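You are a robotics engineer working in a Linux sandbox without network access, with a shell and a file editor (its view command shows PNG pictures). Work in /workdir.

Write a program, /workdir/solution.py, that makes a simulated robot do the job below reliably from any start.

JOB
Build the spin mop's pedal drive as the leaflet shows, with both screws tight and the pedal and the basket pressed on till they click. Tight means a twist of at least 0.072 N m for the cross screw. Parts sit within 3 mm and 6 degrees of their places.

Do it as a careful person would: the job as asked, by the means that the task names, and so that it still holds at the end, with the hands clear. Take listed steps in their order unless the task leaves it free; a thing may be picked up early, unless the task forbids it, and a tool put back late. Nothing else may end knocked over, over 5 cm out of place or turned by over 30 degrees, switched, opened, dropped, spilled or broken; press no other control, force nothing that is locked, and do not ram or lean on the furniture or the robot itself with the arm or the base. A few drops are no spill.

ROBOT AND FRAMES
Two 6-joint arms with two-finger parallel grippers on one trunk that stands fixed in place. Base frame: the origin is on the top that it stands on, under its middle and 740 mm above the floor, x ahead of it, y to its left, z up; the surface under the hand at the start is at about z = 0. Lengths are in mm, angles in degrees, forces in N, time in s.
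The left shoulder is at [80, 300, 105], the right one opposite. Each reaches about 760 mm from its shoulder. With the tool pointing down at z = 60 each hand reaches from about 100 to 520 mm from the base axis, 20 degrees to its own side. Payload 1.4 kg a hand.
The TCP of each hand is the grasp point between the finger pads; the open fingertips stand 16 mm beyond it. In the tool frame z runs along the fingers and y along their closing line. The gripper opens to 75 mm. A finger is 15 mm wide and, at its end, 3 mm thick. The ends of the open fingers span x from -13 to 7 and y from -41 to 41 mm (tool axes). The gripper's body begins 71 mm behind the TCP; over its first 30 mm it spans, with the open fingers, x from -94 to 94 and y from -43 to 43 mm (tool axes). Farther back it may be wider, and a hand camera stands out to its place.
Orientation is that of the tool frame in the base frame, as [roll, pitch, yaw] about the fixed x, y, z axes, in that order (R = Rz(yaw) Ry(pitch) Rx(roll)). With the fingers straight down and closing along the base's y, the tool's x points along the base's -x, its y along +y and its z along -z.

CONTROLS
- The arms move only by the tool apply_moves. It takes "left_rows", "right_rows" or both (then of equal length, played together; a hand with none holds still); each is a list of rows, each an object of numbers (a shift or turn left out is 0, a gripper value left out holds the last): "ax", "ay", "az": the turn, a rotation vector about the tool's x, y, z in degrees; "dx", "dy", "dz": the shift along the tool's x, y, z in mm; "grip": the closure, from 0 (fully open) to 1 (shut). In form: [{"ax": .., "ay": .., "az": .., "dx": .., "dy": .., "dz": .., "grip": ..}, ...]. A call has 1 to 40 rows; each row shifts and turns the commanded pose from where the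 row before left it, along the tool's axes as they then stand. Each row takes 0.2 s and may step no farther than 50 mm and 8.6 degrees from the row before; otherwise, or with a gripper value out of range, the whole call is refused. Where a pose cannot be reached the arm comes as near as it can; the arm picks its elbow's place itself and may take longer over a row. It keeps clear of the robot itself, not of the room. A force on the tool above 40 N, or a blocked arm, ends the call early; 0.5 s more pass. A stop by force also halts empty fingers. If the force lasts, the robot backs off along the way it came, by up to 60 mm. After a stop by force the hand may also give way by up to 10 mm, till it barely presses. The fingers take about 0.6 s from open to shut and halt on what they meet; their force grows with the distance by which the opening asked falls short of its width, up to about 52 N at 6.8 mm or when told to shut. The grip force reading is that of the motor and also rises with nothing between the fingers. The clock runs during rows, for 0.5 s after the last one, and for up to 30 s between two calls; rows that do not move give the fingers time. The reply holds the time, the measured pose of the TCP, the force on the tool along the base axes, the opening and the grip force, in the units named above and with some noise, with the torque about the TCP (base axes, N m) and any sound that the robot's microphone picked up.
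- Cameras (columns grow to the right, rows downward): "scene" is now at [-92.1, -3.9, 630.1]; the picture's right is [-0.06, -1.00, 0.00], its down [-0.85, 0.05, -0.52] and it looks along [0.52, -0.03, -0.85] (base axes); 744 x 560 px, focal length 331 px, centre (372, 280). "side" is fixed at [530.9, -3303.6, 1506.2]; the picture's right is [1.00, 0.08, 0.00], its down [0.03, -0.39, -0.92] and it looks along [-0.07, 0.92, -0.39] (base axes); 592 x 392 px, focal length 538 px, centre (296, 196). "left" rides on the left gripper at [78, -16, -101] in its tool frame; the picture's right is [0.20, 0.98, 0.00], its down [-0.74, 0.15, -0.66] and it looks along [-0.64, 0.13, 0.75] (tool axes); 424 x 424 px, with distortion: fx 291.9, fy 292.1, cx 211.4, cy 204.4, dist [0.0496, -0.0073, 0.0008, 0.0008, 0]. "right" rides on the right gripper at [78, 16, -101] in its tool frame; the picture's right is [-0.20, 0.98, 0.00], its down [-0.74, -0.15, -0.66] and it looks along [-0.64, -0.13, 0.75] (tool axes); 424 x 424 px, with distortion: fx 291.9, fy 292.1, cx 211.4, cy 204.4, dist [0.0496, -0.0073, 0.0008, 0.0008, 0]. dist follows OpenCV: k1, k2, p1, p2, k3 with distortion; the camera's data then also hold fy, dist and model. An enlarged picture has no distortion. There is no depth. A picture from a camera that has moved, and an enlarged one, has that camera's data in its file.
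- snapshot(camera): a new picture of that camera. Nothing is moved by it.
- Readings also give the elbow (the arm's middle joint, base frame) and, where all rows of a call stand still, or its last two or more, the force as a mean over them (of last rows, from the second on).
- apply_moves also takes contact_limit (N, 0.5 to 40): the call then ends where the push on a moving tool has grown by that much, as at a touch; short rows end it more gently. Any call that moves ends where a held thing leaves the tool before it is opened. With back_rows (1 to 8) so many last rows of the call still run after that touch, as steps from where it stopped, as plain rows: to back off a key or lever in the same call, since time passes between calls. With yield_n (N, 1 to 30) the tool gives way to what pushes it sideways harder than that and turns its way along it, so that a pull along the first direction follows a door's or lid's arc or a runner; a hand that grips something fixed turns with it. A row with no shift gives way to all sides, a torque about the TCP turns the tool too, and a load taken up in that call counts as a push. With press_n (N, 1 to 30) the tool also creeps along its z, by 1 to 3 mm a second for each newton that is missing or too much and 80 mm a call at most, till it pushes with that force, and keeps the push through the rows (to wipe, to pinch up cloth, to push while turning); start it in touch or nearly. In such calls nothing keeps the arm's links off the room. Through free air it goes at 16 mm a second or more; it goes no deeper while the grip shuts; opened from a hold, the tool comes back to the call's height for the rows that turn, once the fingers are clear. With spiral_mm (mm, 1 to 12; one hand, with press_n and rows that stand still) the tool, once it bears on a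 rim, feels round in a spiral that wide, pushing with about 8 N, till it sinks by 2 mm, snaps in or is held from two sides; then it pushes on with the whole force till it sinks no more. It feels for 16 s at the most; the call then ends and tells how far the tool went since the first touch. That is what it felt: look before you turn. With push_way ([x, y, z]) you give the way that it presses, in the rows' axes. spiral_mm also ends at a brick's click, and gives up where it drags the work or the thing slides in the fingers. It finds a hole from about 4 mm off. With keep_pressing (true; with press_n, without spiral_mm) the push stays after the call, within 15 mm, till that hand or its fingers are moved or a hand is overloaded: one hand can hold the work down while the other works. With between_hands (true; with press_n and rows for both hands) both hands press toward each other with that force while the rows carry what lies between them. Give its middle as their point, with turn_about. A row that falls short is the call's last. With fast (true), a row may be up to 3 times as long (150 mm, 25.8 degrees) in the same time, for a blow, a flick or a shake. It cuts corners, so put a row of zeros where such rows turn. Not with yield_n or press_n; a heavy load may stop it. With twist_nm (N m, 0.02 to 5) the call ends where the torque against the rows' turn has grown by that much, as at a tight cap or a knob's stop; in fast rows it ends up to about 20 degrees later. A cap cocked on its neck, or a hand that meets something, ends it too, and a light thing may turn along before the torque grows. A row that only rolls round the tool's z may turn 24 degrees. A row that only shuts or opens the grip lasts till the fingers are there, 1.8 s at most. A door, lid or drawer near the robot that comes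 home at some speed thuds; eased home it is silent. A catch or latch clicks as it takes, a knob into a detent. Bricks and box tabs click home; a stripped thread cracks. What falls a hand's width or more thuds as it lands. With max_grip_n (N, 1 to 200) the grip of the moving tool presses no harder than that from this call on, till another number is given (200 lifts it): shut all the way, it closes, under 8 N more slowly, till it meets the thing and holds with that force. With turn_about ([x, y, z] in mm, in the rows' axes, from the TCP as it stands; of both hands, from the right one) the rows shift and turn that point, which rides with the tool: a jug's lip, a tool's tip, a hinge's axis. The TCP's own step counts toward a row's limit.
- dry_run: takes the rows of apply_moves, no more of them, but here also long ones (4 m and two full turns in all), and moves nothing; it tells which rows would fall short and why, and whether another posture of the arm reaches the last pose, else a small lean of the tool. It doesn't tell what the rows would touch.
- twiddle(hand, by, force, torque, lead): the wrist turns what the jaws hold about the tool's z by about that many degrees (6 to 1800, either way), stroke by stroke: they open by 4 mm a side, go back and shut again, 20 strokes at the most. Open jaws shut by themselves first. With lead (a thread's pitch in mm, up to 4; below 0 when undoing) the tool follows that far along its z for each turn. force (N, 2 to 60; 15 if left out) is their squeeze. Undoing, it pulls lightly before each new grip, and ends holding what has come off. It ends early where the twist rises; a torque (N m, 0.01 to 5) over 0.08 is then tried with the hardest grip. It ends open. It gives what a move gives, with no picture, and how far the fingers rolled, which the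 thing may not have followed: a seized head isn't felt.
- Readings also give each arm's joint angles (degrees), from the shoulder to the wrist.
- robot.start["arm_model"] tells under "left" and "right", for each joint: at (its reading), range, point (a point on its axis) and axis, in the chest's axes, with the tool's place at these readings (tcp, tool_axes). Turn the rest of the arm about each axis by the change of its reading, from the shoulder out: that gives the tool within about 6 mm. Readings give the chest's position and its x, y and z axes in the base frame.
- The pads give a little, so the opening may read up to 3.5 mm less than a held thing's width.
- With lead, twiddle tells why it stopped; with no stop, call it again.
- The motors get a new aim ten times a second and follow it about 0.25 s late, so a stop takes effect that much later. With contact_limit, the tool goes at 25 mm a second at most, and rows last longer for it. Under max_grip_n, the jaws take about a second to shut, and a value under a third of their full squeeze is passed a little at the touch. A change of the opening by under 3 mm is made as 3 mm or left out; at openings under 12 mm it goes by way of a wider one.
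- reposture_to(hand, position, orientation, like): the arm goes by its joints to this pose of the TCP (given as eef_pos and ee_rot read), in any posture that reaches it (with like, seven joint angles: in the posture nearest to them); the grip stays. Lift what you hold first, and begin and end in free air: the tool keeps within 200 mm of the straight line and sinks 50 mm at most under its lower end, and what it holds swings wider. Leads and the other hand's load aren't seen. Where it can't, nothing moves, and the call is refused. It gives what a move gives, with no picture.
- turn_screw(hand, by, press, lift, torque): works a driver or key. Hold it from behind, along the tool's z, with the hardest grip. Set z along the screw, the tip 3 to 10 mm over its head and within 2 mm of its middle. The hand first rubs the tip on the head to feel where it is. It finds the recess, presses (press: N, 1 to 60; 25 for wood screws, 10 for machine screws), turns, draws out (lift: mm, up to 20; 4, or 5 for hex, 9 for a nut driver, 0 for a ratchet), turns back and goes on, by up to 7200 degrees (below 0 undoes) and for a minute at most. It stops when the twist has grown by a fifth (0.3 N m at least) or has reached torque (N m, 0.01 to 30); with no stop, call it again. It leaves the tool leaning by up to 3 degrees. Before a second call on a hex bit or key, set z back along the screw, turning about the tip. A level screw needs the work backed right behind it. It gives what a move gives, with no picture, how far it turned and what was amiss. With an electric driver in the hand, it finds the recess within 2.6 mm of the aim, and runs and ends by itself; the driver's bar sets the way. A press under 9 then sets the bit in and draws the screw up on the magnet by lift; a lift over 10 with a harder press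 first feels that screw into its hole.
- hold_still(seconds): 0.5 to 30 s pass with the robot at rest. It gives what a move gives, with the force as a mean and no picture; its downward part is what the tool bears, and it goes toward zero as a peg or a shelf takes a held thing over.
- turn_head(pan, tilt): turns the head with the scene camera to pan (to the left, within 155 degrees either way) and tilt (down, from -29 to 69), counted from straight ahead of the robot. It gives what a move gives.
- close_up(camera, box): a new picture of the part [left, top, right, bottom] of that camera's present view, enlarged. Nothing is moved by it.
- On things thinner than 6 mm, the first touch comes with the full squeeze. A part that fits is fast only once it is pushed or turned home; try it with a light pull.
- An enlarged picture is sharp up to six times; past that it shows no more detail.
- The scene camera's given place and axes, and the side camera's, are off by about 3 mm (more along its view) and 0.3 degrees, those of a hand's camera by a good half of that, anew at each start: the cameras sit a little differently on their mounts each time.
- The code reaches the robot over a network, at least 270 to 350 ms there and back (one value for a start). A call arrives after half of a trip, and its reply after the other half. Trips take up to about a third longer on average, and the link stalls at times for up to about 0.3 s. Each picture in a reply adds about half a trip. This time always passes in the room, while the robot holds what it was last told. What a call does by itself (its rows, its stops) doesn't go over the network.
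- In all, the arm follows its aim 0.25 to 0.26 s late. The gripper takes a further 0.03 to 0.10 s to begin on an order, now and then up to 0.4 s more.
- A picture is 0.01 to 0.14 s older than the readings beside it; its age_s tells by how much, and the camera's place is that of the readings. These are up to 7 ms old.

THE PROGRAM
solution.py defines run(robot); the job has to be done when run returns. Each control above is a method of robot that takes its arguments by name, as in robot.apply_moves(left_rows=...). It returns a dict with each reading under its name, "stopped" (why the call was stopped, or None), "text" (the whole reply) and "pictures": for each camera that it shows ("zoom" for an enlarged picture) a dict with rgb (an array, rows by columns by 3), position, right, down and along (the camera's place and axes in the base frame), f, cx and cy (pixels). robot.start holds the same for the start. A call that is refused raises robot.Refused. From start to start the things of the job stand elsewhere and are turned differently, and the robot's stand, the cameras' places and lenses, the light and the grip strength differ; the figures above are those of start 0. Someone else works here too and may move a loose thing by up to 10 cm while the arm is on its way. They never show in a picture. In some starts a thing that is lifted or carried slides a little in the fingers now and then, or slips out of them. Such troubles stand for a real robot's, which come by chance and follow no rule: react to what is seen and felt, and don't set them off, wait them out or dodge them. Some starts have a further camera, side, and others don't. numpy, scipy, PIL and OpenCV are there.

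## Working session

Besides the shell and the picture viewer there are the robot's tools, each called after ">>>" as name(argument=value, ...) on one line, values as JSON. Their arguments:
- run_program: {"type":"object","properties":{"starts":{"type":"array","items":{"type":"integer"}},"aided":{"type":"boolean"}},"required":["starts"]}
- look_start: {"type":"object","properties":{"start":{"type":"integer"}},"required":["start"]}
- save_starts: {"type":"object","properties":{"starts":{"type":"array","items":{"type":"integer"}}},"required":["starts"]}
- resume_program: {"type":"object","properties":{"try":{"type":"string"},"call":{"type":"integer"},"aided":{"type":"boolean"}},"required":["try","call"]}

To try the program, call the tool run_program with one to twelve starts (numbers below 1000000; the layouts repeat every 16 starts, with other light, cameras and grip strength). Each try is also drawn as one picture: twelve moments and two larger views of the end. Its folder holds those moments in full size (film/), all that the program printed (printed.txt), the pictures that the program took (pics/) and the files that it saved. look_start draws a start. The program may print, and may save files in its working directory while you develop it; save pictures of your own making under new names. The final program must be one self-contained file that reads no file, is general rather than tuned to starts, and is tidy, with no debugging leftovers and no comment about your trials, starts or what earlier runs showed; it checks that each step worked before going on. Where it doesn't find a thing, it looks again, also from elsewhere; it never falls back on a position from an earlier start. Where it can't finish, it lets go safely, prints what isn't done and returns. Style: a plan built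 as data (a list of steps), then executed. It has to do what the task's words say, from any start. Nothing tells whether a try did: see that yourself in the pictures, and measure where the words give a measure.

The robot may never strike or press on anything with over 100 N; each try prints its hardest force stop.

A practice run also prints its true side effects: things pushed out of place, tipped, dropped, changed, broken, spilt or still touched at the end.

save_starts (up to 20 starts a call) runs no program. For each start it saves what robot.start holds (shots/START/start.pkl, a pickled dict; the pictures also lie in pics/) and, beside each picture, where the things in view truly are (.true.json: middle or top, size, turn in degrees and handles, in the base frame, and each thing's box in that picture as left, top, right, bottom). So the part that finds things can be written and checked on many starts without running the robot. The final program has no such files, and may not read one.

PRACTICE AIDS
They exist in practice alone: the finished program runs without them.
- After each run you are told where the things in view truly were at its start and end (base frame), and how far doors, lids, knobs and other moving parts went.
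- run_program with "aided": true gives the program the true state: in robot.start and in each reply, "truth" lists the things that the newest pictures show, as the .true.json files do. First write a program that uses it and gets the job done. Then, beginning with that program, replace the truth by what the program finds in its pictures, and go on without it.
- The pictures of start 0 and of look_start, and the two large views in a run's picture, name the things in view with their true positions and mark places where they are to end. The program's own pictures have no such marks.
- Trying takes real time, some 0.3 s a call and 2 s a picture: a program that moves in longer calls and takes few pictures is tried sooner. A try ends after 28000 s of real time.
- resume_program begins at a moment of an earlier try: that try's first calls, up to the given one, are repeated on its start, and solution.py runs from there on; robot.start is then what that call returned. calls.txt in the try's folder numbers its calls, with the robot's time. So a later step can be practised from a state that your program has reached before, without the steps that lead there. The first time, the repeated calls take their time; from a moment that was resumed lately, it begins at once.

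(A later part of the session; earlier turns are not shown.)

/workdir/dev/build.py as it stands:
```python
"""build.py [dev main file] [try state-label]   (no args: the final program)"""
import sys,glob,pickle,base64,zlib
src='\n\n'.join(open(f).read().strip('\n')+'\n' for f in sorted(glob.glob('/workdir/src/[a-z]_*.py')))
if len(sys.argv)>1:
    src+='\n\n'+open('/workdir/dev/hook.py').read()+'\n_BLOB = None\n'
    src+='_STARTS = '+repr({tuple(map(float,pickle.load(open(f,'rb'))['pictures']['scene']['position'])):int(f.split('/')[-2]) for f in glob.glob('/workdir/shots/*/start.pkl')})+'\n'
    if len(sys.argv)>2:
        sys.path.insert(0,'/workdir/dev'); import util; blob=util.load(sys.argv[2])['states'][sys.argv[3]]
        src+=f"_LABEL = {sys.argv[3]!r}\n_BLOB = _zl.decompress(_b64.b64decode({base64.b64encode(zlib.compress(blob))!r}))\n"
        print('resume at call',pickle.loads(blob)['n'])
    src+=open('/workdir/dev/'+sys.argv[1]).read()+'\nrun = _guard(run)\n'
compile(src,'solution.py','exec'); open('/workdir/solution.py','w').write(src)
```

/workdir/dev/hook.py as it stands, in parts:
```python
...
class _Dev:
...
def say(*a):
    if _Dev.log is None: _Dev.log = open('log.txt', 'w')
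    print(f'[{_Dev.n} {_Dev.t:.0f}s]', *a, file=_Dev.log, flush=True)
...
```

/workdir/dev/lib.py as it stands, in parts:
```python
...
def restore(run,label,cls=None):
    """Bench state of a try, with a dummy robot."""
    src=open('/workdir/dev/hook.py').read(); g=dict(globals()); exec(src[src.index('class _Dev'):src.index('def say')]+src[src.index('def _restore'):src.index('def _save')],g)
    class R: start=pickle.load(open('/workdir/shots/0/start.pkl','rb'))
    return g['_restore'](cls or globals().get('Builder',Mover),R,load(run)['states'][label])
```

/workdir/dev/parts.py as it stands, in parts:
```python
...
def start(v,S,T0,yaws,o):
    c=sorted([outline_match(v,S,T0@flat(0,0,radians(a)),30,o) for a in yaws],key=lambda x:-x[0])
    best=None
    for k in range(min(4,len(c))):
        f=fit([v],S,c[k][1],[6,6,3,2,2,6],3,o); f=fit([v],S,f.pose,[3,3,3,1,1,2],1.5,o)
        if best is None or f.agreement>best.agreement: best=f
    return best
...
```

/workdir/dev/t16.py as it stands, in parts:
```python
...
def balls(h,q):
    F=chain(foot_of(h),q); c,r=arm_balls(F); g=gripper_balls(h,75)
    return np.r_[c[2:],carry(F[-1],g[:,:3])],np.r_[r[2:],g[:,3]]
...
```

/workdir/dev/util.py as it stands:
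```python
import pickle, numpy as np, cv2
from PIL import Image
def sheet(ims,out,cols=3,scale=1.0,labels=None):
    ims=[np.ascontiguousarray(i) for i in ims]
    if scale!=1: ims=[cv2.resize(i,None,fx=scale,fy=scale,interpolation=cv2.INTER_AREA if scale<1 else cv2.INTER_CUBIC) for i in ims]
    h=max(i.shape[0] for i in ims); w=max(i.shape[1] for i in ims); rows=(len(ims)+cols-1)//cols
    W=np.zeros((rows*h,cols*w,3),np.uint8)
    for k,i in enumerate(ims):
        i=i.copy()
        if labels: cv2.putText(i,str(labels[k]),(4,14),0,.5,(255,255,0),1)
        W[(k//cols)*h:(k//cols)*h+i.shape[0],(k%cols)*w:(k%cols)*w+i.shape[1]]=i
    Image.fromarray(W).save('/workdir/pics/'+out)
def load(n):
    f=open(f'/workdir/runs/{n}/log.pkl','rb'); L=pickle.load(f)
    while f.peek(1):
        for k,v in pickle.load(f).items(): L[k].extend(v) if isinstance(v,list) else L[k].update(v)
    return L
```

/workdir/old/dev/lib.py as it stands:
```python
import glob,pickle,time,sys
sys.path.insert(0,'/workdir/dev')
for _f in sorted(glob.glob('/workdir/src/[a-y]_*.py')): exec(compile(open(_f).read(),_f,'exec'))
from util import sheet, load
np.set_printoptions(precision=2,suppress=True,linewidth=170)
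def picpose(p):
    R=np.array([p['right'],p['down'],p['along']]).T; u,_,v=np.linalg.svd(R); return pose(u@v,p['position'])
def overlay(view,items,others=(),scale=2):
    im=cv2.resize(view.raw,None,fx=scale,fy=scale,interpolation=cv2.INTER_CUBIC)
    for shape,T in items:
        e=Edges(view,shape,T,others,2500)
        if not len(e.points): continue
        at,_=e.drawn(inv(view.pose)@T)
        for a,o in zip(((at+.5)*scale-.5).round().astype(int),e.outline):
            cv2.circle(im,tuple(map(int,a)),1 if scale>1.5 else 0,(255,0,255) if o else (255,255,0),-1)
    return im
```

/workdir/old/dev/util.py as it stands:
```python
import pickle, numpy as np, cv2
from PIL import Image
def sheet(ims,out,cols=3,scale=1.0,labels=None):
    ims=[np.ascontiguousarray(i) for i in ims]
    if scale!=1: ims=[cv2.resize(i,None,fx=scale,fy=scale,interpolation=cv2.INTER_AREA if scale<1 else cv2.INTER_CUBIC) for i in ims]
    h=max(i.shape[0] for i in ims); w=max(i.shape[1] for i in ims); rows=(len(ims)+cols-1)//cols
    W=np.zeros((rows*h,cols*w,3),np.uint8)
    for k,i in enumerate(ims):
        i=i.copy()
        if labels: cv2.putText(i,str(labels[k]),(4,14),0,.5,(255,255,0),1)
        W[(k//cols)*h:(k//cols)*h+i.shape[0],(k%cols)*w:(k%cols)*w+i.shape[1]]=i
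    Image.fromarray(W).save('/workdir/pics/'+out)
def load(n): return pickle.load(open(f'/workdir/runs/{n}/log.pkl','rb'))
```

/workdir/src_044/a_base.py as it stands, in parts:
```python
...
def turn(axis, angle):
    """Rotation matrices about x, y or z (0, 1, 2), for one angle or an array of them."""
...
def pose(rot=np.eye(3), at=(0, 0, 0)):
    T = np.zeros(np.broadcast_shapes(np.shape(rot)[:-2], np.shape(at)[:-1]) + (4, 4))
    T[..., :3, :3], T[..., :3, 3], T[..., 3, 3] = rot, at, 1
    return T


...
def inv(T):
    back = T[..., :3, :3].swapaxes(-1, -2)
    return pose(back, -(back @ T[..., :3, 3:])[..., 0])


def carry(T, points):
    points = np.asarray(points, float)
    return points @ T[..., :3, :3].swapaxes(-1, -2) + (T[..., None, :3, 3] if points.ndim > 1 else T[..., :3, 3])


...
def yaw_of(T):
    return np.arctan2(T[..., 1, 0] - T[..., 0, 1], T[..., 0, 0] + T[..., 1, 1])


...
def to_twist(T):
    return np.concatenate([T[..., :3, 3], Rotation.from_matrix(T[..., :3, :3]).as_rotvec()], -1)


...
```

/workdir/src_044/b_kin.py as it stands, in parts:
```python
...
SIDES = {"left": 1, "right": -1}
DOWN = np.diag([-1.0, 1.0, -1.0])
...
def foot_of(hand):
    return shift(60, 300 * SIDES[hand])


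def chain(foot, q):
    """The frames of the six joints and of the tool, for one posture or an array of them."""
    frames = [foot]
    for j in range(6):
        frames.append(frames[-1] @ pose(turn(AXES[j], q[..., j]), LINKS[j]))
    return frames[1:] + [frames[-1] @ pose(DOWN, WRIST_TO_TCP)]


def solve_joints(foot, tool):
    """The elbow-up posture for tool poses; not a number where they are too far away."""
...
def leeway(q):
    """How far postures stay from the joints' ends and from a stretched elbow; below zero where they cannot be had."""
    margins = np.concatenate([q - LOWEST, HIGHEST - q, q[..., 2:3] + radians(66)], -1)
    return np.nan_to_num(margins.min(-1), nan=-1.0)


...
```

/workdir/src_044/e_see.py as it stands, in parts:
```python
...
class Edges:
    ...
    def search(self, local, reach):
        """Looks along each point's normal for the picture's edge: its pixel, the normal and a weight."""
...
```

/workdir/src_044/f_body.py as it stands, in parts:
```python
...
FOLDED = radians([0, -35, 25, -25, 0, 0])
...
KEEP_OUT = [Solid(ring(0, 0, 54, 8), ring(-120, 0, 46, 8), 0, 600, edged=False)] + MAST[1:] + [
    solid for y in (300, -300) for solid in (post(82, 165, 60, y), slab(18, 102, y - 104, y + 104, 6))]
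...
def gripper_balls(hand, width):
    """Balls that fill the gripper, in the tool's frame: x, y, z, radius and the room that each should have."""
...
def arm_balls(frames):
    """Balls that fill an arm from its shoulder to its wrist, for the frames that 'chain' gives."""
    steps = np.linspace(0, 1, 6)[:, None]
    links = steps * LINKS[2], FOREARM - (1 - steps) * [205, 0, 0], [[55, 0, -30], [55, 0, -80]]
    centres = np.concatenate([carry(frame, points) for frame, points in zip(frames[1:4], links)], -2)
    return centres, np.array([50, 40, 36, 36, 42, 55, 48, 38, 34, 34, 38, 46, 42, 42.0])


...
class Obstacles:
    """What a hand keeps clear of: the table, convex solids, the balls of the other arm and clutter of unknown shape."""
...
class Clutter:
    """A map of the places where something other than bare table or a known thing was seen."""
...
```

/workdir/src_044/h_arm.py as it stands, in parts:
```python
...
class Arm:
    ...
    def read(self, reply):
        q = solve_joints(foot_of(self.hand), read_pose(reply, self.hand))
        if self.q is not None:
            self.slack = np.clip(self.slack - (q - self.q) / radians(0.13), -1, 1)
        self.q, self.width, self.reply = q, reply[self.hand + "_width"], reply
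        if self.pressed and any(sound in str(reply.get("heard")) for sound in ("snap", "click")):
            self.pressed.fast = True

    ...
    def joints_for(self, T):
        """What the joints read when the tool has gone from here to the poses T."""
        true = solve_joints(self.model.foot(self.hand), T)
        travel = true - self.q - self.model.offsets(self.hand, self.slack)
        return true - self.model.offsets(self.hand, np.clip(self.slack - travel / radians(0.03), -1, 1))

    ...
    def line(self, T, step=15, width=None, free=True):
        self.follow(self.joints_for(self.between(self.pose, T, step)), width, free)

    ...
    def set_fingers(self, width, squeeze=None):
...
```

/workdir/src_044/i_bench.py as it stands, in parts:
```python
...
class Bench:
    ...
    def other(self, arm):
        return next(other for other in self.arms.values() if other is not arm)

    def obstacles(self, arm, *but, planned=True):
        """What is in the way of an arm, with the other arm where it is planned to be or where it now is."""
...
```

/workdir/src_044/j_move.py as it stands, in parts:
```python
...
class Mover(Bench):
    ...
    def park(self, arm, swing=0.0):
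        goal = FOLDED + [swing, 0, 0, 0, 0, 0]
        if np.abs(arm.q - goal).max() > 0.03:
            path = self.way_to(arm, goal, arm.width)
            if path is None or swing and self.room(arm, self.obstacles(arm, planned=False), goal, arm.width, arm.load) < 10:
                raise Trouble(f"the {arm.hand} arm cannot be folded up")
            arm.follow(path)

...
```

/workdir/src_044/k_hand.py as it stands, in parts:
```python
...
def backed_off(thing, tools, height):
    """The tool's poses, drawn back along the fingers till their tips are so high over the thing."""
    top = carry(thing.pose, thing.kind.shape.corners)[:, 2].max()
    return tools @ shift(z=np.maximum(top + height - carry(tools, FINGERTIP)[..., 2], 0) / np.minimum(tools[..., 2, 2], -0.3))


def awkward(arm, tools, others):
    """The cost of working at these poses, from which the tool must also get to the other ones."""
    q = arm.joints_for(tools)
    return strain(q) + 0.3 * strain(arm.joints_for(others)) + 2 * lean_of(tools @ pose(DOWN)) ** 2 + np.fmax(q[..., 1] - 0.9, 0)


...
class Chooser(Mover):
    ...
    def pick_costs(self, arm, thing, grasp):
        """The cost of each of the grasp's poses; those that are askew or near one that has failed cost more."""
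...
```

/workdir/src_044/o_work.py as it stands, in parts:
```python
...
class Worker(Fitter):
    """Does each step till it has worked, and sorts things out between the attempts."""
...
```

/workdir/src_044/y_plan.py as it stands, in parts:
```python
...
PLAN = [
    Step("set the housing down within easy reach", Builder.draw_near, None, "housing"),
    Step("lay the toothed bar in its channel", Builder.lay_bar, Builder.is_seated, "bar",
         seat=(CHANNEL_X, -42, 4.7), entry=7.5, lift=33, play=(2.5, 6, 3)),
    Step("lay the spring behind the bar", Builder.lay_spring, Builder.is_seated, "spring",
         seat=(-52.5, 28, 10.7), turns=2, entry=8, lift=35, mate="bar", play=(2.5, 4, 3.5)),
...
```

```bash
cd /workdir; cat > dev/m18.py <<'E'
def _pairs(b, arm, rng, n=60000):
    s=SIDES[arm.hand]; kind=rng.choice(3,n,p=[.55,.3,.15]); c=np.array([[60,300*s],[0,0],[60,-300*s]])[kind]
    a=rng.uniform(0,2*pi,n); r=rng.uniform(60,260,n)
    at=np.c_[c+np.c_[cos(a),sin(a)]*r[:,None], 12+130*rng.random(n)**2]
    T=pose(turn(2,rng.uniform(0,2*pi,n))@turn(1,radians(rng.uniform(-55,45,n)))@turn(0,radians(rng.normal(0,8,n)))@DOWN,at)
    B=solve_joints(foot_of(arm.hand),T); ok=(leeway(B)>.03)&(at[:,0]>-40); B,kind=B[ok],kind[ok]
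    A=B+rng.normal(0,1,B.shape)*radians([10,10,14,10,8,14]); ok=leeway(A)>.03; A,B,kind=A[ok],B[ok],kind[ok]
    ob=b.obstacles(arm); balls=gripper_balls(arm.hand,19)
    def room(q):
        fr=chain(foot_of(arm.hand),q); c,r=arm_balls(fr)
        return ob.room(np.concatenate([carry(fr[-1],balls[:,:3]),c[...,4:,:]],-2),np.r_[balls[:,3],r[4:]],False).min(-1)
    rb=room(B); ok=(rb>-45)&(rb<-12); A,B,kind=A[ok],B[ok],kind[ok]; ok=room(A)>24
    return A[ok],B[ok],kind[ok]
def run(robot):
    _Dev.wall=11; b=Worker(robot,PLAN); rng=np.random.default_rng(int(abs(robot.start['pictures']['scene']['position'][0])*1000)); out=[]
    for arm in b.arms.values(): b.park(arm)
    arm=b.arms['right' if rng.random()<.6 else 'left']; arm.set_fingers(rng.choice([19,19,45])); A,B,kind=_pairs(b,arm,rng); say(arm.hand,arm.width,len(A),np.bincount(kind))
    try:
        for a,z in list(zip(A,B))[:700]:
            if _time.time()-_Dev.t0>600: break
            up=np.r_[a[0]*.8,FOLDED[1]+.35,FOLDED[2]-.3,FOLDED[3],a[4:]*.7]; hi=a-radians([0,8,10,0,0,0])
            path=np.r_[np.linspace(arm.aim,up,8)[1:],np.linspace(up,hi,6)[1:],np.linspace(hi,a,3)[1:],np.linspace(a,z,27)[1:]]
            poses=chain(foot_of(arm.hand),np.r_[[arm.aim],path])[-1]
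            steps=to_twist(inv(poses[:-1])@poses[1:])*[1,1,1,180/pi,180/pi,180/pi]
            try: r=robot._r.dry_run(**{arm.hand+'_rows':[dict(zip(("dx","dy","dz","ax","ay","az"),x)) for x in steps.tolist()]})
            except robot.Refused as e: say('refused',e); continue
            out.append((arm.hand,arm.width,b.other(arm).q,path,r['text']))
    finally: _pk.dump(out,open('probe.pkl','wb'))
    print(len(out))
E
python dev/build.py m18.py; cat > dev/t60.py <<'E'
from lib import *
exec(open('/workdir/dev/m18.py').read())
class R: start=pickle.load(open('/workdir/shots/0/start.pkl','rb'))
b=Worker(R,PLAN); t=time.time(); A,B,k=_pairs(b,b.arms['right'],np.random.default_rng(0)); print(len(A),np.bincount(k),time.time()-t, __import__('resource').getrusage(0).ru_maxrss >> 10)
E
cd dev; python t60.py
```

```text
568 [404 131  33] 2.7209665775299072 356
```

>>> run_program(starts=[0,3,4,6], aided=true)

```text
start 0: the program ran to its end; ended at 180 s after 574 calls; force stops 0; side effects: none; picture: runs/046_start0/film.png
truly, at the start (base frame, mm): gear housing middle [406.0, -62.0, 18.0], turned -104.0 degrees; toothed bar middle [83.0, 128.0, 10.0], turned 140.0 degrees; return spring middle [401.0, 127.0, 12.0], turned 106.0 degrees; yellow gear middle [336.0, -227.0, 15.0], turned -73.0 degrees; red spindle middle [394.0, -335.0, 32.0], turned -108.0 degrees; white gear middle [275.0, 192.0, 15.0], turned 54.0 degrees; gear cover middle [410.0, 322.0, 19.0], turned 103.0 degrees; cross screw middle [181.0, -196.0, 3.0], turned -71.0 degrees; spin basket middle [543.0, -256.0, 31.0], turned 88.0 degrees; pedal middle [361.0, -454.0, 8.0], turned -17.0 degrees; screw block middle [249.0, -336.0, 6.0], turned -90.0 degrees; spring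 rest middle [401.0, 126.0, 5.0], turned -74.0 degrees; leaflet middle [615.0, 150.0, 133.0], turned -90.0 degrees; cross screwdriver middle [200.0, -60.0, 15.0], turned -121.0 degrees
truly, at the end (base frame, mm): gear housing middle [406.0, -62.0, 18.0], turned -104.0 degrees; toothed bar middle [83.0, 128.0, 10.0], turned 140.0 degrees; return spring middle [401.0, 127.0, 12.0], turned 106.0 degrees; yellow gear middle [336.0, -227.0, 15.0], turned -73.0 degrees; red spindle middle [394.0, -335.0, 32.0], turned -108.0 degrees; white gear middle [275.0, 192.0, 15.0], turned 54.0 degrees; gear cover middle [410.0, 322.0, 19.0], turned 103.0 degrees; cross screw middle [181.0, -196.0, 3.0], turned -71.0 degrees; spin basket middle [543.0, -256.0, 31.0], turned 88.0 degrees; pedal middle [361.0, -454.0, 8.0], turned -17.0 degrees; screw block middle [249.0, -336.0, 6.0], turned -90.0 degrees; spring rest middle [401.0, 126.0, 5.0], turned -74.0 degrees; cross screwdriver middle [200.0, -60.0, 15.0], turned -121.0 degrees; leaflet middle [615.0, 150.0, 133.0], turned -90.0 degrees
569

start 3: the program ran to its end; ended at 183 s after 562 calls; force stops 0; side effects: none; picture: runs/046_start3/film.png
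truly, at the start (base frame, mm): gear housing middle [374.0, -93.0, 18.0], turned -94.0 degrees; toothed bar middle [350.0, 52.0, 10.0], turned 95.0 degrees; return spring middle [454.0, 73.0, 12.0], turned 91.0 degrees; yellow gear middle [500.0, -215.0, 15.0], turned 138.0 degrees; red spindle middle [507.0, -321.0, 32.0], turned -177.0 degrees; white gear middle [200.0, 168.0, 15.0], turned 46.0 degrees; gear cover middle [424.0, 239.0, 19.0], turned 61.0 degrees; cross screw middle [73.0, -166.0, 3.0], turned -58.0 degrees; cross screw middle [441.0, -287.0, 3.0], turned 13.0 degrees; spin basket middle [441.0, -433.0, 31.0], turned 105.0 degrees; pedal middle [157.0, -206.0, 8.0], turned -99.0 degrees; screw block middle [242.0, -360.0, 6.0], turned -94.0 degrees; cross screwdriver middle [235.0, -185.0, 15.0], turned -91.0 degrees; spring rest middle [454.0, 72.0, 5.0], turned -89.0 degrees; leaflet middle [641.0, 99.0, 133.0], turned -94.0 degrees
truly, at the end (base frame, mm): gear housing middle [374.0, -93.0, 18.0], turned -94.0 degrees; toothed bar middle [350.0, 52.0, 10.0], turned 95.0 degrees; return spring middle [454.0, 73.0, 12.0], turned 91.0 degrees; yellow gear middle [500.0, -215.0, 15.0], turned 138.0 degrees; red spindle middle [507.0, -321.0, 32.0], turned -177.0 degrees; white gear middle [200.0, 168.0, 15.0], turned 46.0 degrees; gear cover middle [424.0, 239.0, 19.0], turned 61.0 degrees; cross screw middle [73.0, -166.0, 3.0], turned -58.0 degrees; cross screw middle [441.0, -287.0, 3.0], turned 13.0 degrees; spin basket middle [441.0, -433.0, 31.0], turned 105.0 degrees; pedal middle [157.0, -206.0, 8.0], turned -99.0 degrees; screw block middle [242.0, -360.0, 6.0], turned -94.0 degrees; cross screwdriver middle [235.0, -185.0, 15.0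], turned -91.0 degrees; spring rest middle [454.0, 72.0, 5.0], turned -89.0 degrees; leaflet middle [641.0, 99.0, 133.0], turned -94.0 degrees
557

start 4: the program ran to its end; ended at 194 s after 530 calls; force stops 0; side effects: none; picture: runs/046_start4/film.png
truly, at the start (base frame, mm): gear housing middle [462.0, -36.0, 18.0], turned 173.0 degrees; toothed bar middle [372.0, 206.0, 10.0], turned -66.0 degrees; yellow gear middle [181.0, -13.0, 15.0], turned 18.0 degrees; red spindle middle [290.0, -49.0, 32.0], turned 45.0 degrees; white gear middle [533.0, 252.0, 15.0], turned -88.0 degrees; gear cover middle [719.0, -23.0, 19.0], turned -133.0 degrees; spin basket middle [164.0, -140.0, 31.0], turned 0.0 degrees; pedal middle [333.0, -190.0, 8.0], turned -133.0 degrees; cross screwdriver middle [487.0, 118.0, 15.0], turned -165.0 degrees; screw block middle [167.0, 62.0, 6.0], turned -178.0 degrees; spring rest middle [594.0, -113.0, 5.0], turned -178.0 degrees; leaflet middle [668.0, -250.0, 133.0], turned -178.0 degrees
truly, at the end (base frame, mm): gear housing middle [462.0, -36.0, 18.0], turned 173.0 degrees; toothed bar middle [372.0, 206.0, 10.0], turned -66.0 degrees; return spring middle [595.0, -113.0, 12.0], turned 2.0 degrees; yellow gear middle [181.0, -13.0, 15.0], turned 18.0 degrees; red spindle middle [290.0, -49.0, 32.0], turned 45.0 degrees; white gear middle [533.0, 252.0, 15.0], turned -88.0 degrees; gear cover middle [719.0, -23.0, 19.0], turned -133.0 degrees; spin basket middle [164.0, -140.0, 31.0], turned 0.0 degrees; pedal middle [333.0, -190.0, 8.0], turned -133.0 degrees; screw block middle [167.0, 62.0, 6.0], turned -178.0 degrees; cross screwdriver middle [487.0, 118.0, 15.0], turned -165.0 degrees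; spring rest middle [594.0, -113.0, 5.0], turned -178.0 degrees; leaflet middle [668.0, -250.0, 133.0], turned -178.0 degrees
525

start 6: the program ran to its end; ended at 167 s after 514 calls; force stops 0; side effects: none; picture: runs/046_start6/film.png
truly, at the start (base frame, mm): gear housing middle [352.0, -212.0, 18.0], turned -111.0 degrees; toothed bar middle [316.0, -6.0, 10.0], turned 42.0 degrees; return spring middle [421.0, -4.0, 12.0], turned 79.0 degrees; yellow gear middle [70.0, -436.0, 15.0], turned 136.0 degrees; red spindle middle [584.0, -381.0, 32.0], turned -43.0 degrees; white gear middle [160.0, 74.0, 15.0], turned 80.0 degrees; gear cover middle [370.0, 179.0, 19.0], turned 86.0 degrees; cross screw middle [106.0, -517.0, 3.0], turned 130.0 degrees; spin basket middle [341.0, -558.0, 31.0], turned -66.0 degrees; pedal middle [599.0, -289.0, 8.0], turned 104.0 degrees; screw block middle [220.0, -473.0, 6.0], turned -90.0 degrees; cross screwdriver middle [176.0, -185.0, 15.0], turned -74.0 degrees; spring rest middle [421.0, -5.0, 5.0], turned -101.0 degrees; leaflet middle [589.0, 11.0, 133.0], turned -90.0 degrees
truly, at the end (base frame, mm): gear housing middle [352.0, -212.0, 18.0], turned -111.0 degrees; toothed bar middle [316.0, -6.0, 10.0], turned 42.0 degrees; return spring middle [421.0, -4.0, 12.0], turned 79.0 degrees; yellow gear middle [70.0, -436.0, 15.0], turned 136.0 degrees; red spindle middle [584.0, -381.0, 32.0], turned -43.0 degrees; white gear middle [160.0, 74.0, 15.0], turned 80.0 degrees; gear cover middle [370.0, 179.0, 19.0], turned 86.0 degrees; cross screw middle [106.0, -517.0, 3.0], turned 130.0 degrees; spin basket middle [341.0, -558.0, 31.0], turned -66.0 degrees; pedal middle [599.0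, -289.0, 8.0], turned 104.0 degrees; cross screwdriver middle [176.0, -185.0, 15.0], turned -74.0 degrees; screw block middle [220.0, -473.0, 6.0], turned -90.0 degrees; spring rest middle [421.0, -5.0, 5.0], turned -101.0 degrees
509
```

```bash
cd /workdir/dev; cat > t61.py <<'E'
from lib import *
import re,collections
P=[p for f in glob.glob('/workdir/runs/046*/probe.pkl') for p in pickle.load(open(f,'rb'))]
print(len(P),collections.Counter((p[0],p[1]) for p in P))
for p in P[:6]: print(p[4][:400])
print(collections.Counter(re.sub(r'[-\d.]+','#',m) for p in P for m in re.findall(r'\(row \d+: ([^;]*);',p[4])).most_common())
E
python t61.py
```

```text
2160 Counter({('right', 19.4): 569, ('right', 19.2): 557, ('right', 18.5): 525, ('right', 18.7): 509})
right hand would fall short: row 39, 40 (row 39: the arm would meet the robot's body; short by 9.0 mm and 2.0 degrees; no clear posture reaches the last pose from here)
right hand would fall short: row 38, 39, 40 (row 38: the arm would meet the robot's body; short by 6.0 mm and 1.0 degrees; no clear posture reaches the last pose from here; it does with the tool turned by [-5.0, 14.0, 3.0] degrees about the base axes)
right hand would fall short: row 40 (row 40: the arm would meet the robot's body; short by 9.0 mm and 1.0 degrees; no clear posture reaches the last pose from here; it does with the tool turned by [-12.0, -4.0, -8.0] degrees about the base axes)
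every row is in reach
every row is in reach
right hand would fall short: row 33, 34, 35, 36, 37, 38, 39, 40 (row 33: the arm would meet the robot's body; short by 11.0 mm and 2.0 degrees; no clear posture reaches the last pose from here; it does with the tool turned by [8.0, 18.0, -23.0] degrees about the base axes)
[("the arm would meet the robot's body", 1325), ('the arm would meet the other arm', 69), ('joint # at its end (# is at the shoulder)', 1)]
```

```bash
cd /workdir/dev; cat > t61.py <<'E'
from lib import *
import re,collections
P=[p for f in sorted(glob.glob('/workdir/runs/046*/probe.pkl')) for p in pickle.load(open(f,'rb'))]
Q=[];F=[];O=[];free=[];hit=[]
for h,w,oq,path,t in P:
    m=re.search(r'\(row (\d+): ([^;]*); short by ([\d.]+) mm and ([\d.]+)',t)
    if not m: F.append(path[-1]); free+=list(path[13::4]); continue
    k=int(m[1])-1
    if k<15 or 'joint' in m[2]: continue
    T=chain(foot_of(h),path)[-1]; step=norm(T[k,:3,3]-T[k-1,:3,3]); 
    if step<2: continue
    q=path[k]-(path[k]-path[k-1])*float(m[3])/step
    (Q if 'body' in m[2] else O).append(q)
Q,F,O=map(np.array,(Q,F,O)); print(len(Q),len(F),len(O))
def balls(q):
    fr=chain(foot_of('right'),q); B=gripper_balls('right',19); c,r=arm_balls(fr)
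    return np.concatenate([carry(fr[-1],B[:,:3]),c[...,4:,:]],-2),np.r_[B[:,3],r[4:]]
if __name__=='__main__':
    names=['mast','plate','lbase','lplate','rbase','rplate']
    def each(q):
        p,r=balls(q); return np.array([Obstacles([([s],np.eye(4))],((),()),Clutter()).room(p,r,False) for s in KEEP_OUT])
    for nm,q in (('hit',Q),('free',F),('other',O)):
        D=each(q); d=D.min((0,2)); s=D.min(2).argmin(0); b=D.min(0).argmin(1); nb=D.shape[2]
        grp=np.where(b>=nb-10,b-nb+10+100,np.where(b>=nb-15,b-nb+15+10,np.where(b>=nb-31,1,0)))
        for si in range(6):
            for g in np.unique(grp):
                m=(s==si)&(grp==g)
                if m.sum()>3: print(nm,names[si],g,m.sum(),np.percentile(d[m],[0,10,50,90,100]).round())
E
python t61.py
```

```text
1219 765 59
hit mast 0 7 [-18.  -7.   2.  11.  12.]
hit mast 1 126 [-34. -23. -11.   1.  13.]
hit mast 11 7 [-22. -21. -19.  -3.   4.]
hit mast 12 88 [-38. -26. -13.   3.  11.]
hit mast 109 22 [-36. -33. -29. -14. -10.]
hit plate 0 5 [-0.  0.  2.  9. 12.]
hit plate 1 4 [-13. -12.  -0.  15.  18.]
hit plate 12 7 [-14.  -8.   5.  11.  12.]
hit lbase 1 18 [-29. -20.  -6.  12.  16.]
hit lbase 12 5 [-28. -24. -15.  -4.   3.]
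hit lbase 109 23 [-32. -28. -13.   1.  20.]
hit lplate 0 4 [ 8. 10. 17. 21. 21.]
hit rbase 0 87 [-26. -23. -17.   4.  10.]
hit rbase 1 359 [-38. -29. -18.  -0.  20.]
hit rbase 11 21 [-27. -21. -12.  10.  20.]
hit rbase 12 408 [-42. -28. -14.  -4.  21.]
hit rplate 0 12 [-4.  1. 11. 22. 24.]
free mast 1 35 [-34. -29. -22. -14. -13.]
free mast 12 39 [-29. -24. -16. -13. -12.]
free mast 103 4 [-26. -23. -17. -15. -15.]
free mast 104 6 [-34. -29. -18. -13. -12.]
free mast 106 4 [-37. -37. -25. -15. -15.]
free mast 109 22 [-37. -34. -21. -14. -13.]
free lbase 1 6 [-25. -23. -19. -13. -12.]
free lbase 108 4 [-29. -27. -21. -15. -13.]
free lbase 109 20 [-42. -26. -18. -13. -13.]
free rbase 0 63 [-29. -22. -17. -13. -12.]
free rbase 1 262 [-42. -30. -20. -13. -12.]
free rbase 11 14 [-30. -29. -17. -14. -12.]
free rbase 12 264 [-41. -28. -18. -13. -12.]
free rbase 107 6 [-27. -27. -21. -13. -13.]
other lbase 0 13 [-29. -28. -20.  16.  24.]
other lbase 1 18 [-25. -19.   1.  60.  67.]
other lbase 12 6 [-5.  2. 23. 67. 80.]
other rbase 100 15 [53. 57. 62. 77. 88.]
```

```bash
cd /workdir/dev; cat > t62.py <<'E'
from t61 import *
S=[]
for h,w,oq,path,t in P:
    m=re.search(r'\(row (\d+): ([^;]*); short by ([\d.]+) mm and ([\d.]+)',t)
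    if m and 'body' in m[2]:
        k=int(m[1])-1; T=chain(foot_of(h),path)[-1]; S.append((k,float(m[3]),norm(T[k,:3,3]-T[k-1,:3,3]),float(m[4])))
S=np.array(S); print(np.bincount(S[:,0].astype(int))); S=S[S[:,0]>=15]; print(np.histogram(S[:,1]/S[:,2],[0,.3,.6,.9,1.1,1.5,2.2,4,100])[0], np.percentile(S[:,1],[0,10,50,90,100]), np.percentile(S[:,2],[0,10,50,90,100]))
import matplotlib; 
E
python t62.py 2>&1 | tail -5; python - <<'E'
import pickle
s=pickle.load(open('/workdir/shots/0/start.pkl','rb')); print(s['arm_model']['right'])
E
```

```text
Traceback (most recent call last):
  File "/workdir/dev/t62.py", line 8, in <module>
    import matplotlib;
    ^^^^^^^^^^^^^^^^^
ModuleNotFoundError: No module named 'matplotlib'
{'at': [0.49, 26.2, 0.0, 71.87, 82.99, 89.72, 0.34], 'range': [[-148.0, 173.0], [-88.0, 118.0], [0.0, 0.0], [2.0, 175.0], [-88.0, 88.0], [2.0, 178.0], [-118.0, 118.0]], 'point': [[60.0, -300.0, -40.9], [80.0, -299.8, 0.0], [80.0, -299.8, 0.0], [196.5, -298.8, 236.9], [447.5, -296.7, 262.0], [485.7, -296.4, 187.2], [445.5, -296.5, 152.7]], 'axis': [[0.0, 0.0, 1.0], [-0.0085, 1.0, 0.0], [0.0, 0.0, 0.0], [-0.0085, 1.0, 0.0], [-0.0085, 1.0, 0.0], [-0.9998, -0.0085, 0.0184], [-0.0185, 0.0048, -0.9998]], 'slides': [False, False, False, False, False, False, False], 'tcp': [399.1, -296.0, 22.5], 'tool_axes': [[-0.9998, -0.0026, 0.0185], [-0.0025, 1.0, 0.0049], [-0.0185, 0.0048, -0.9998]]}
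```

```bash
cd /workdir; python - <<'E'
import cv2,glob
f=sorted(glob.glob('runs/045_start3/film/*'));print(f[:20])
im=cv2.imread('start0/pics/000_side.png'); print(im.shape)
c=cv2.resize(im[130:250,180:360],None,fx=6,fy=6,interpolation=cv2.INTER_CUBIC); cv2.imwrite('pics/a.png',c)
E
```

```text
['runs/045_start3/film/00_0s.png', 'runs/045_start3/film/01_24s.png', 'runs/045_start3/film/02_47s.png', 'runs/045_start3/film/03_65s.png', 'runs/045_start3/film/04_94s.png', 'runs/045_start3/film/05_120s.png', 'runs/045_start3/film/06_153s.png', 'runs/045_start3/film/07_191s.png', 'runs/045_start3/film/08_236s.png', 'runs/045_start3/film/09_278s.png', 'runs/045_start3/film/10_350s.png', 'runs/045_start3/film/11_419s.png']
(392, 592, 3)
```

```bash
cd /workdir/dev; sed -i '/import matplotlib/d' t62.py; python t62.py; cat > t63.py <<'E'
from t61 import *
from scipy.optimize import least_squares
Q=[];FR=[]
for h,w,oq,path,t in P:
    m=re.search(r'\(row (\d+): ([^;]*); short by ([\d.]+) mm and ([\d.]+)',t)
    if not m: FR.append(path[-1]); continue
    k=int(m[1])-1
    if k<16 or 'body' not in m[2]: continue
    T=chain(foot_of(h),path)[-1]; step=norm(T[k,:3,3]-T[k-1,:3,3])
    if 2<step<16 and float(m[3])<2.2*step: Q.append(path[k]-(path[k]-path[k-1])*(float(m[3])/step-.3))
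Q,FR=np.array(Q),np.array(FR); np.savez('probe.npz',Q=Q,F=FR); print(len(Q),len(FR))
def plot(sets,lim,size=500):
    im=np.full((size,size,3),255,np.uint8)
    for g in range(-300,301,50):
        x=int((g-lim[0])/(lim[1]-lim[0])*size); y=int((lim[3]-g)/(lim[3]-lim[2])*size); c=(200,200,200) if g else (0,0,0)
        cv2.line(im,(x,0),(x,size),c); cv2.line(im,(0,y),(size,y),c)
    for pts,col in sets:
        for x,y in pts: cv2.circle(im,(int((x-lim[0])/(lim[1]-lim[0])*size),int((lim[3]-y)/(lim[3]-lim[2])*size)),2,col,-1)
    return im
ims=[]
for z in (60,110):
    loc=[carry(inv(chain(foot_of('right'),q)[-1]),np.array([60,-300,z])) for q in (FR,Q)]
    loc=[l[(l[:,2]>-130)&(l[:,2]<-70)] if z>100 else l[(l[:,2]>-70)&(l[:,2]<0)] for l in loc]
    ims.append(plot([(loc[0][:,:2],(0,180,0)),(loc[1][:,:2],(0,0,255))],(-220,220,-220,220)))
loc=[carry(chain(foot_of('right'),q)[-1],np.array([78,16,-101])) for q in (FR,Q)]
ims.append(plot([(l[:,:2]-[60,-300],c) for l,c in zip(loc,((0,180,0),(0,0,255)))],(-220,220,-220,220)))
ims.append(plot([(np.c_[norm(l[:,:2]-[60,-300],axis=1),l[:,2]],c) for l,c in zip(loc,((0,180,0),(0,0,255)))],(0,300,0,300)))
cv2.imwrite('/workdir/pics/a.png',np.vstack([np.hstack(ims[:2]),np.hstack(ims[2:])]))
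E
python t63.py
```

```text
1219 765 59
[  0   0   0   0   0   0  79  15   2   0   0   3   1   0   0   0   0   2   0   2   1   4   6   5   4   8  25  20  36  38  44  58  61  78 127 123 132 153 144 154]
[  2 136 294 249 387 151   6   0] [ 3.  3.  6.  9. 14.] [ 1.16  3.49  5.63  8.73 14.85]
1219 765 59
1216 765
```

View /workdir/pics/a.png

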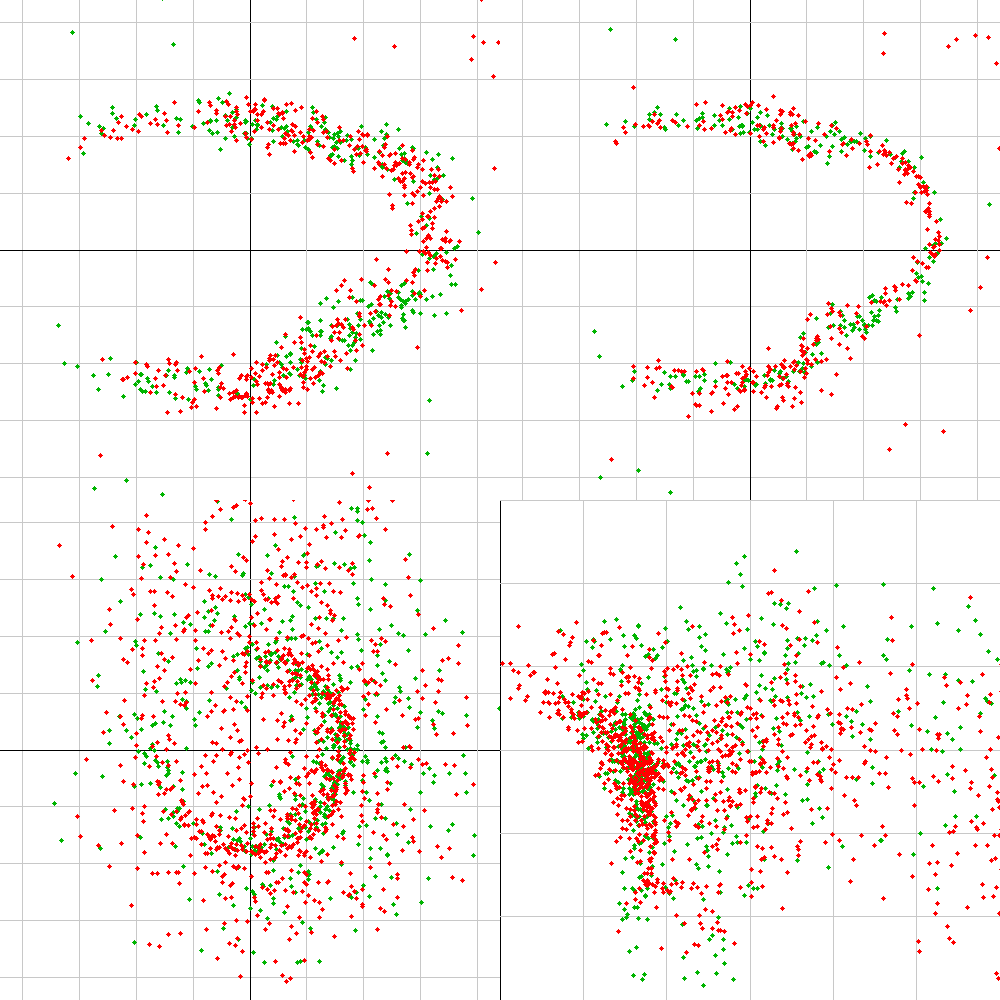

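```bash
cd /workdir/dev; cat > t64.py <<'E'
from lib import *
from scipy.optimize import least_squares
D=np.load('probe.npz'); Q,F=D['Q'],D['F']; A=np.r_[Q,F]; fr=chain(foot_of('right'),A); T=fr[-1]
G=np.array([[0,12,10,5],[0,-12,10,5],[0,40,-75,17],[0,-40,-75,17],[-80,40,-75,17],[-80,-40,-75,17],[-40,40,-85,17],[-40,-40,-85,17],[78,30,-101,18],[78,0,-101,18],[70,16,-125,18],[35,10,-120,14],[-44,0,-150,40],[10,-50,-110,12]],float)
B=np.array([[0,0,0,40,40,50,0],[0,0,0,42,104,6,0],[10,0,100,45,40,35,0],[0,0,0,25,25,700,0],[-4,0,0,46,45,25,0]],float)
def box(p,b):
    d=np.abs(p-b[:3])-b[3:6]+b[6]; return norm(np.maximum(d,0),axis=-1)+np.minimum(d.max(-1),0)-b[6]
def parts(x):
    g=x[:G.size].reshape(G.shape); b=x[G.size:G.size+B.size].reshape(B.shape); tilt,m=x[-2:]
    p=np.concatenate([carry(T,g[:,:3]),carry(fr[3],np.array([[55.,0,-80]]))],1); r=np.r_[g[:,3],x[-3]]
    own=p-[60,-300,0]; oth=p-[60,300,0]; sh=np.einsum('nij,nki->nkj',fr[0][:,:3,:3],own)
    return np.array([box(own,b[0]),box(own,b[1]),box(sh,b[2]),box(p@turn(1,-tilt/100),b[3]),box(p,b[4]),box(oth,b[0]),box(oth,b[1]),box(oth,b[2])])-r-m
x0=np.r_[G.ravel(),B.ravel(),42,27,20]
def res(x):
    d=parts(x).min((0,2)); return np.r_[d[:len(Q)],np.minimum(d[len(Q):],0),(x-x0)*.08]
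x=x0
for s in (8,3): x=least_squares(res,x,loss='soft_l1',f_scale=s,diff_step=None,x_scale=5,max_nfev=25).x
d=parts(x); m=d.min((0,2)); print(np.percentile(m[:len(Q)],[0,1,5,25,50,75,95,99,100]).round(1),np.percentile(m[len(Q):],[0,1,5,50]).round(1))
print(np.c_[x[:G.size].reshape(G.shape),np.bincount(d.min(0).argmin(1)[:len(Q)],minlength=15)[:14]].round()); print(x[G.size:G.size+B.size].reshape(B.shape).round(),x[-3:],np.bincount(d.min(2).argmin(0)[:len(Q)]))
for k in np.argsort(-m[:len(Q)])[:14]: print(m[k].round(),degrees(Q[k]).round(),T[k,:3,3].round(),d[:,k].min(1).argmin(),d[:,k].min(0).argmin())
np.save('fit64.npy',x)
E
time python t64.py
```

```text
[-17.1 -10.2  -7.2  -2.2   0.4   3.3   8.3  13.7  30.9] [-18.7  -9.   -5.1   5.1]
[[  26.   16.  -25.    7.   79.]
 [  -6.   -1.   -3.   25.  242.]
 [   0.   44.  -57.    2.   30.]
 [  28.  -74.  -66.  -13.   16.]
 [ -74.   18.  -61.   25.   88.]
 [ -74.  -24.  -65.   25.   63.]
 [ -66.   42.  -83.   14.   57.]
 [ -21.   -2.  -68.   36.  100.]
 [  90.   17.  -99.   13.  128.]
 [  84.   16.  -56.    5.  150.]
 [  92.   18. -121.   14.  129.]
 [  59.   13. -107.   18.   55.]
 [ -41.   -3. -148.   45.   23.]
 [  13.  -78.  -88.  -10.   35.]]
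[[ -7.  -2.   6.  56.  61.  56. -31.]
 [  4.   1.  50.  33. 114.  11. -42.]
 [ 12.  -4. 111.  54.  39.  30. -40.]
 [ 26.  -3.  -0.  42.  19. 700. -29.]
 [-13.  30.  22.  60.  20.  47.  10.]] [ 36.72  39.92 -11.01] [ 35 286 570 217  52   3  48   5]
31.0 [102.  50. -30.  -8. -21.  59.] [ 65. 115.  40.] 6 7
22.0 [101.  16.  13. -69. -32. -34.] [ 37. 158.  92.] 4 8
18.0 [ 90. -54.  47. -19.  20.   3.] [   7. -195.  124.] 2 9
17.0 [-27. -51.  41. -12.  20.  18.] [ 167. -304.  141.] 2 0
16.0 [ 76. -17.  50. -25. -14.  23.] [ 142. -207.   51.] 2 11
16.0 [-33.   0.  40. -13.   2.   5.] [ 141. -353.   62.] 2 9
16.0 [ 85.  -7.  41. -54. -27. -64.] [127. -19.  48.] 3 11
16.0 [ -4. -41.  41. -15. -10.   4.] [ 167. -337.  123.] 2 0
15.0 [ 47.   3.  38.  -7. -16.   2.] [ 154. -267.   85.] 2 1
15.0 [-56. -69.  66. -35. -10. -37.] [ 133. -415.   62.] 2 7
15.0 [-45. -14.  46. -23. -24.  12.] [  90. -438.   69.] 1 1
14.0 [117. -13.  25. -11. -32. -96.] [  8. -89. 129.] 3 14
14.0 [ 72.   1.  37. -32.  29. -74.] [ 18. -55.  67.] 3 8
14.0 [115. -15.  35. -24. -28. -77.] [  9. -92.  92.] 3 14
real	1m23.841s
user	1m21.645s
sys	0m6.686s
```

```bash
cd /workdir/dev; cat > t65.py <<'E'
from lib import *
src=open('t64.py').read(); exec(src[src.index('G=np'):src.index('x0=')]); x=np.load('fit64.npy')
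def guard(hand,q):
    global T,fr
    fr=chain(foot_of('right'),q*(np.array([-1,1,1,1,-1,-1]) if hand=='left' else 1)); T=fr[-1]; return parts(x).min((0,2))
if __name__=='__main__':
    say=lambda *a:None
    b=restore('045_start3','7 screw 1',Worker); th=b.things['screw 1']; print(th.middle, degrees(yaw_of(th.pose)))
    for arm in b.arms.values():
        for gi,g in enumerate(th.kind.grasps):
            tools=th.pose@g.poses; aw=awkward(arm,tools,backed_off(th,tools,30)); c=b.pick_costs(arm,th,g); ok=np.flatnonzero(np.isfinite(aw)); q=arm.joints_for(tools)
            if not len(ok): continue
            gd=np.minimum(guard(arm.hand,q[ok]),guard(arm.hand,arm.joints_for(backed_off(th,tools,30))[ok])); L=list(product(g.leans,g.yaws,g.tilts))
            print(arm.hand,gi,len(ok),np.isfinite(c).sum())
            for k in sorted(set(np.argsort(c[ok])[:6])|set(np.argsort(-gd)[:4]),key=lambda k:c[ok[k]]): print('  ',L[ok[k]],aw[ok[k]].round(1),c[ok[k]].round(1),gd[k].round(),degrees(q[ok[k]]).round())
E
python t65.py
```

```text
[  74.82 -168.08    3.6 ] 178.52591604528044
left 0 8 0
   (-54, 0, 0) 3.2 inf -4.0 [-104.   54.  -34.  -16.   25.  -79.]
   (-54, 180, 0) 3.0 inf 0.0 [-94.  48. -32. -17.  26.  91.]
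   (-63, 0, 0) 2.1 inf -5.0 [-101.   51.  -32.  -18.   17.  -82.]
   (-63, 180, 0) 2.1 inf -0.0 [-91.  47. -31. -19.  17.  87.]
   (-72, 0, 0) 1.7 inf -5.0 [-98.  49. -31. -19.   8. -86.]
   (-72, 180, 0) 1.7 inf -0.0 [-87.  48. -31. -19.   8.  83.]
   (-80, 180, 0) 1.6 inf 0.0 [-84.  49. -32. -18.  -0.  80.]
left 1 78 16
   (-90, 180, 12) 1.1 5.2 4.0 [-80.  38. -11. -39. -12.  76.]
   (-100, 180, 12) 1.6 5.9 4.0 [-76.  43. -15. -36. -23.  72.]
   (-110, 205, 0) 2.5 6.1 5.0 [-74.  40.  -7. -40. -30.  96.]
   (-110, 180, 12) 2.3 7.1 3.0 [-73.  48. -20. -31. -32.  67.]
   (-80, 205, 12) 2.2 7.3 2.0 [-86.  31.  -2. -43.   4. 107.]
   (-90, 205, 12) 1.9 7.3 6.0 [-82.  30.   3. -49.  -7. 103.]
   (-100, 205, 12) 2.0 7.7 9.0 [-78.  30.   6. -54. -18. 100.]
   (-110, 205, 12) 2.6 8.8 9.0 [-74.  32.   9. -59. -28.  97.]
   (-120, 205, 12) 3.5 21.5 10.0 [-71.  35.  10. -63. -39.  94.]
   (-120, 205, 0) 3.4 inf 8.0 [-71.  42.  -4. -44. -40.  94.]
right 0 11 1
   (-54, 0, 0) 1.7 9.5 -7.0 [127.  -8.  56. -31. -19.  45.]
   (-38, 0, 0) 3.2 inf 1.0 [135.  10.  52. -28. -27.  32.]
   (-42, 0, 0) 2.7 inf -2.0 [134.   5.  53. -29. -25.  35.]
   (-46, 0, 0) 2.3 inf -6.0 [132.   1.  54. -30. -23.  39.]
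   (-54, 180, 0) 6.1 inf -1.0 [  99.  -27.   58.  -25.  -25. -105.]
   (-63, 0, 0) 2.0 inf -5.0 [121. -17.  58. -32. -14.  54.]
   (-72, 0, 0) 3.3 inf -2.0 [112. -24.  59. -31.  -7.  63.]
   (-80, 180, 0) 3.7 inf -1.0 [ 65. -26.  59. -32.   1. -70.]
right 1 121 32
   (-100, 180, 0) 1.3 3.1 -4.0 [ 48.  -9.  55. -31.  16. -51.]
   (-90, 205, 0) 1.1 4.4 3.0 [ 63. -12.  52. -32.   7. -42.]
   (-100, 205, 0) 1.1 4.6 5.0 [ 58.  -1.  48. -29.  12. -36.]
   (-110, 205, 0) 1.6 5.2 7.0 [ 54.   9.  44. -25.  15. -30.]
   (-80, 180, 12) 1.5 5.4 3.0 [ 70. -12.  51. -26.  -3. -75.]
   (-90, 180, 12) 1.2 5.5 3.0 [ 61.  -7.  50. -26.   4. -66.]
   (-100, 205, 12) 1.3 7.1 8.0 [ 65.   5.  43. -23.   5. -45.]
   (-110, 205, 12) 1.9 9.9 9.0 [ 60.  14.  39. -20.   9. -40.]
   (-120, 205, 0) 2.4 inf 8.0 [ 52.  20.  39. -21.  18. -25.]
   (-120, 205, 12) 3.1 inf 10.0 [ 56.  23.  35. -17.  13. -35.]
```

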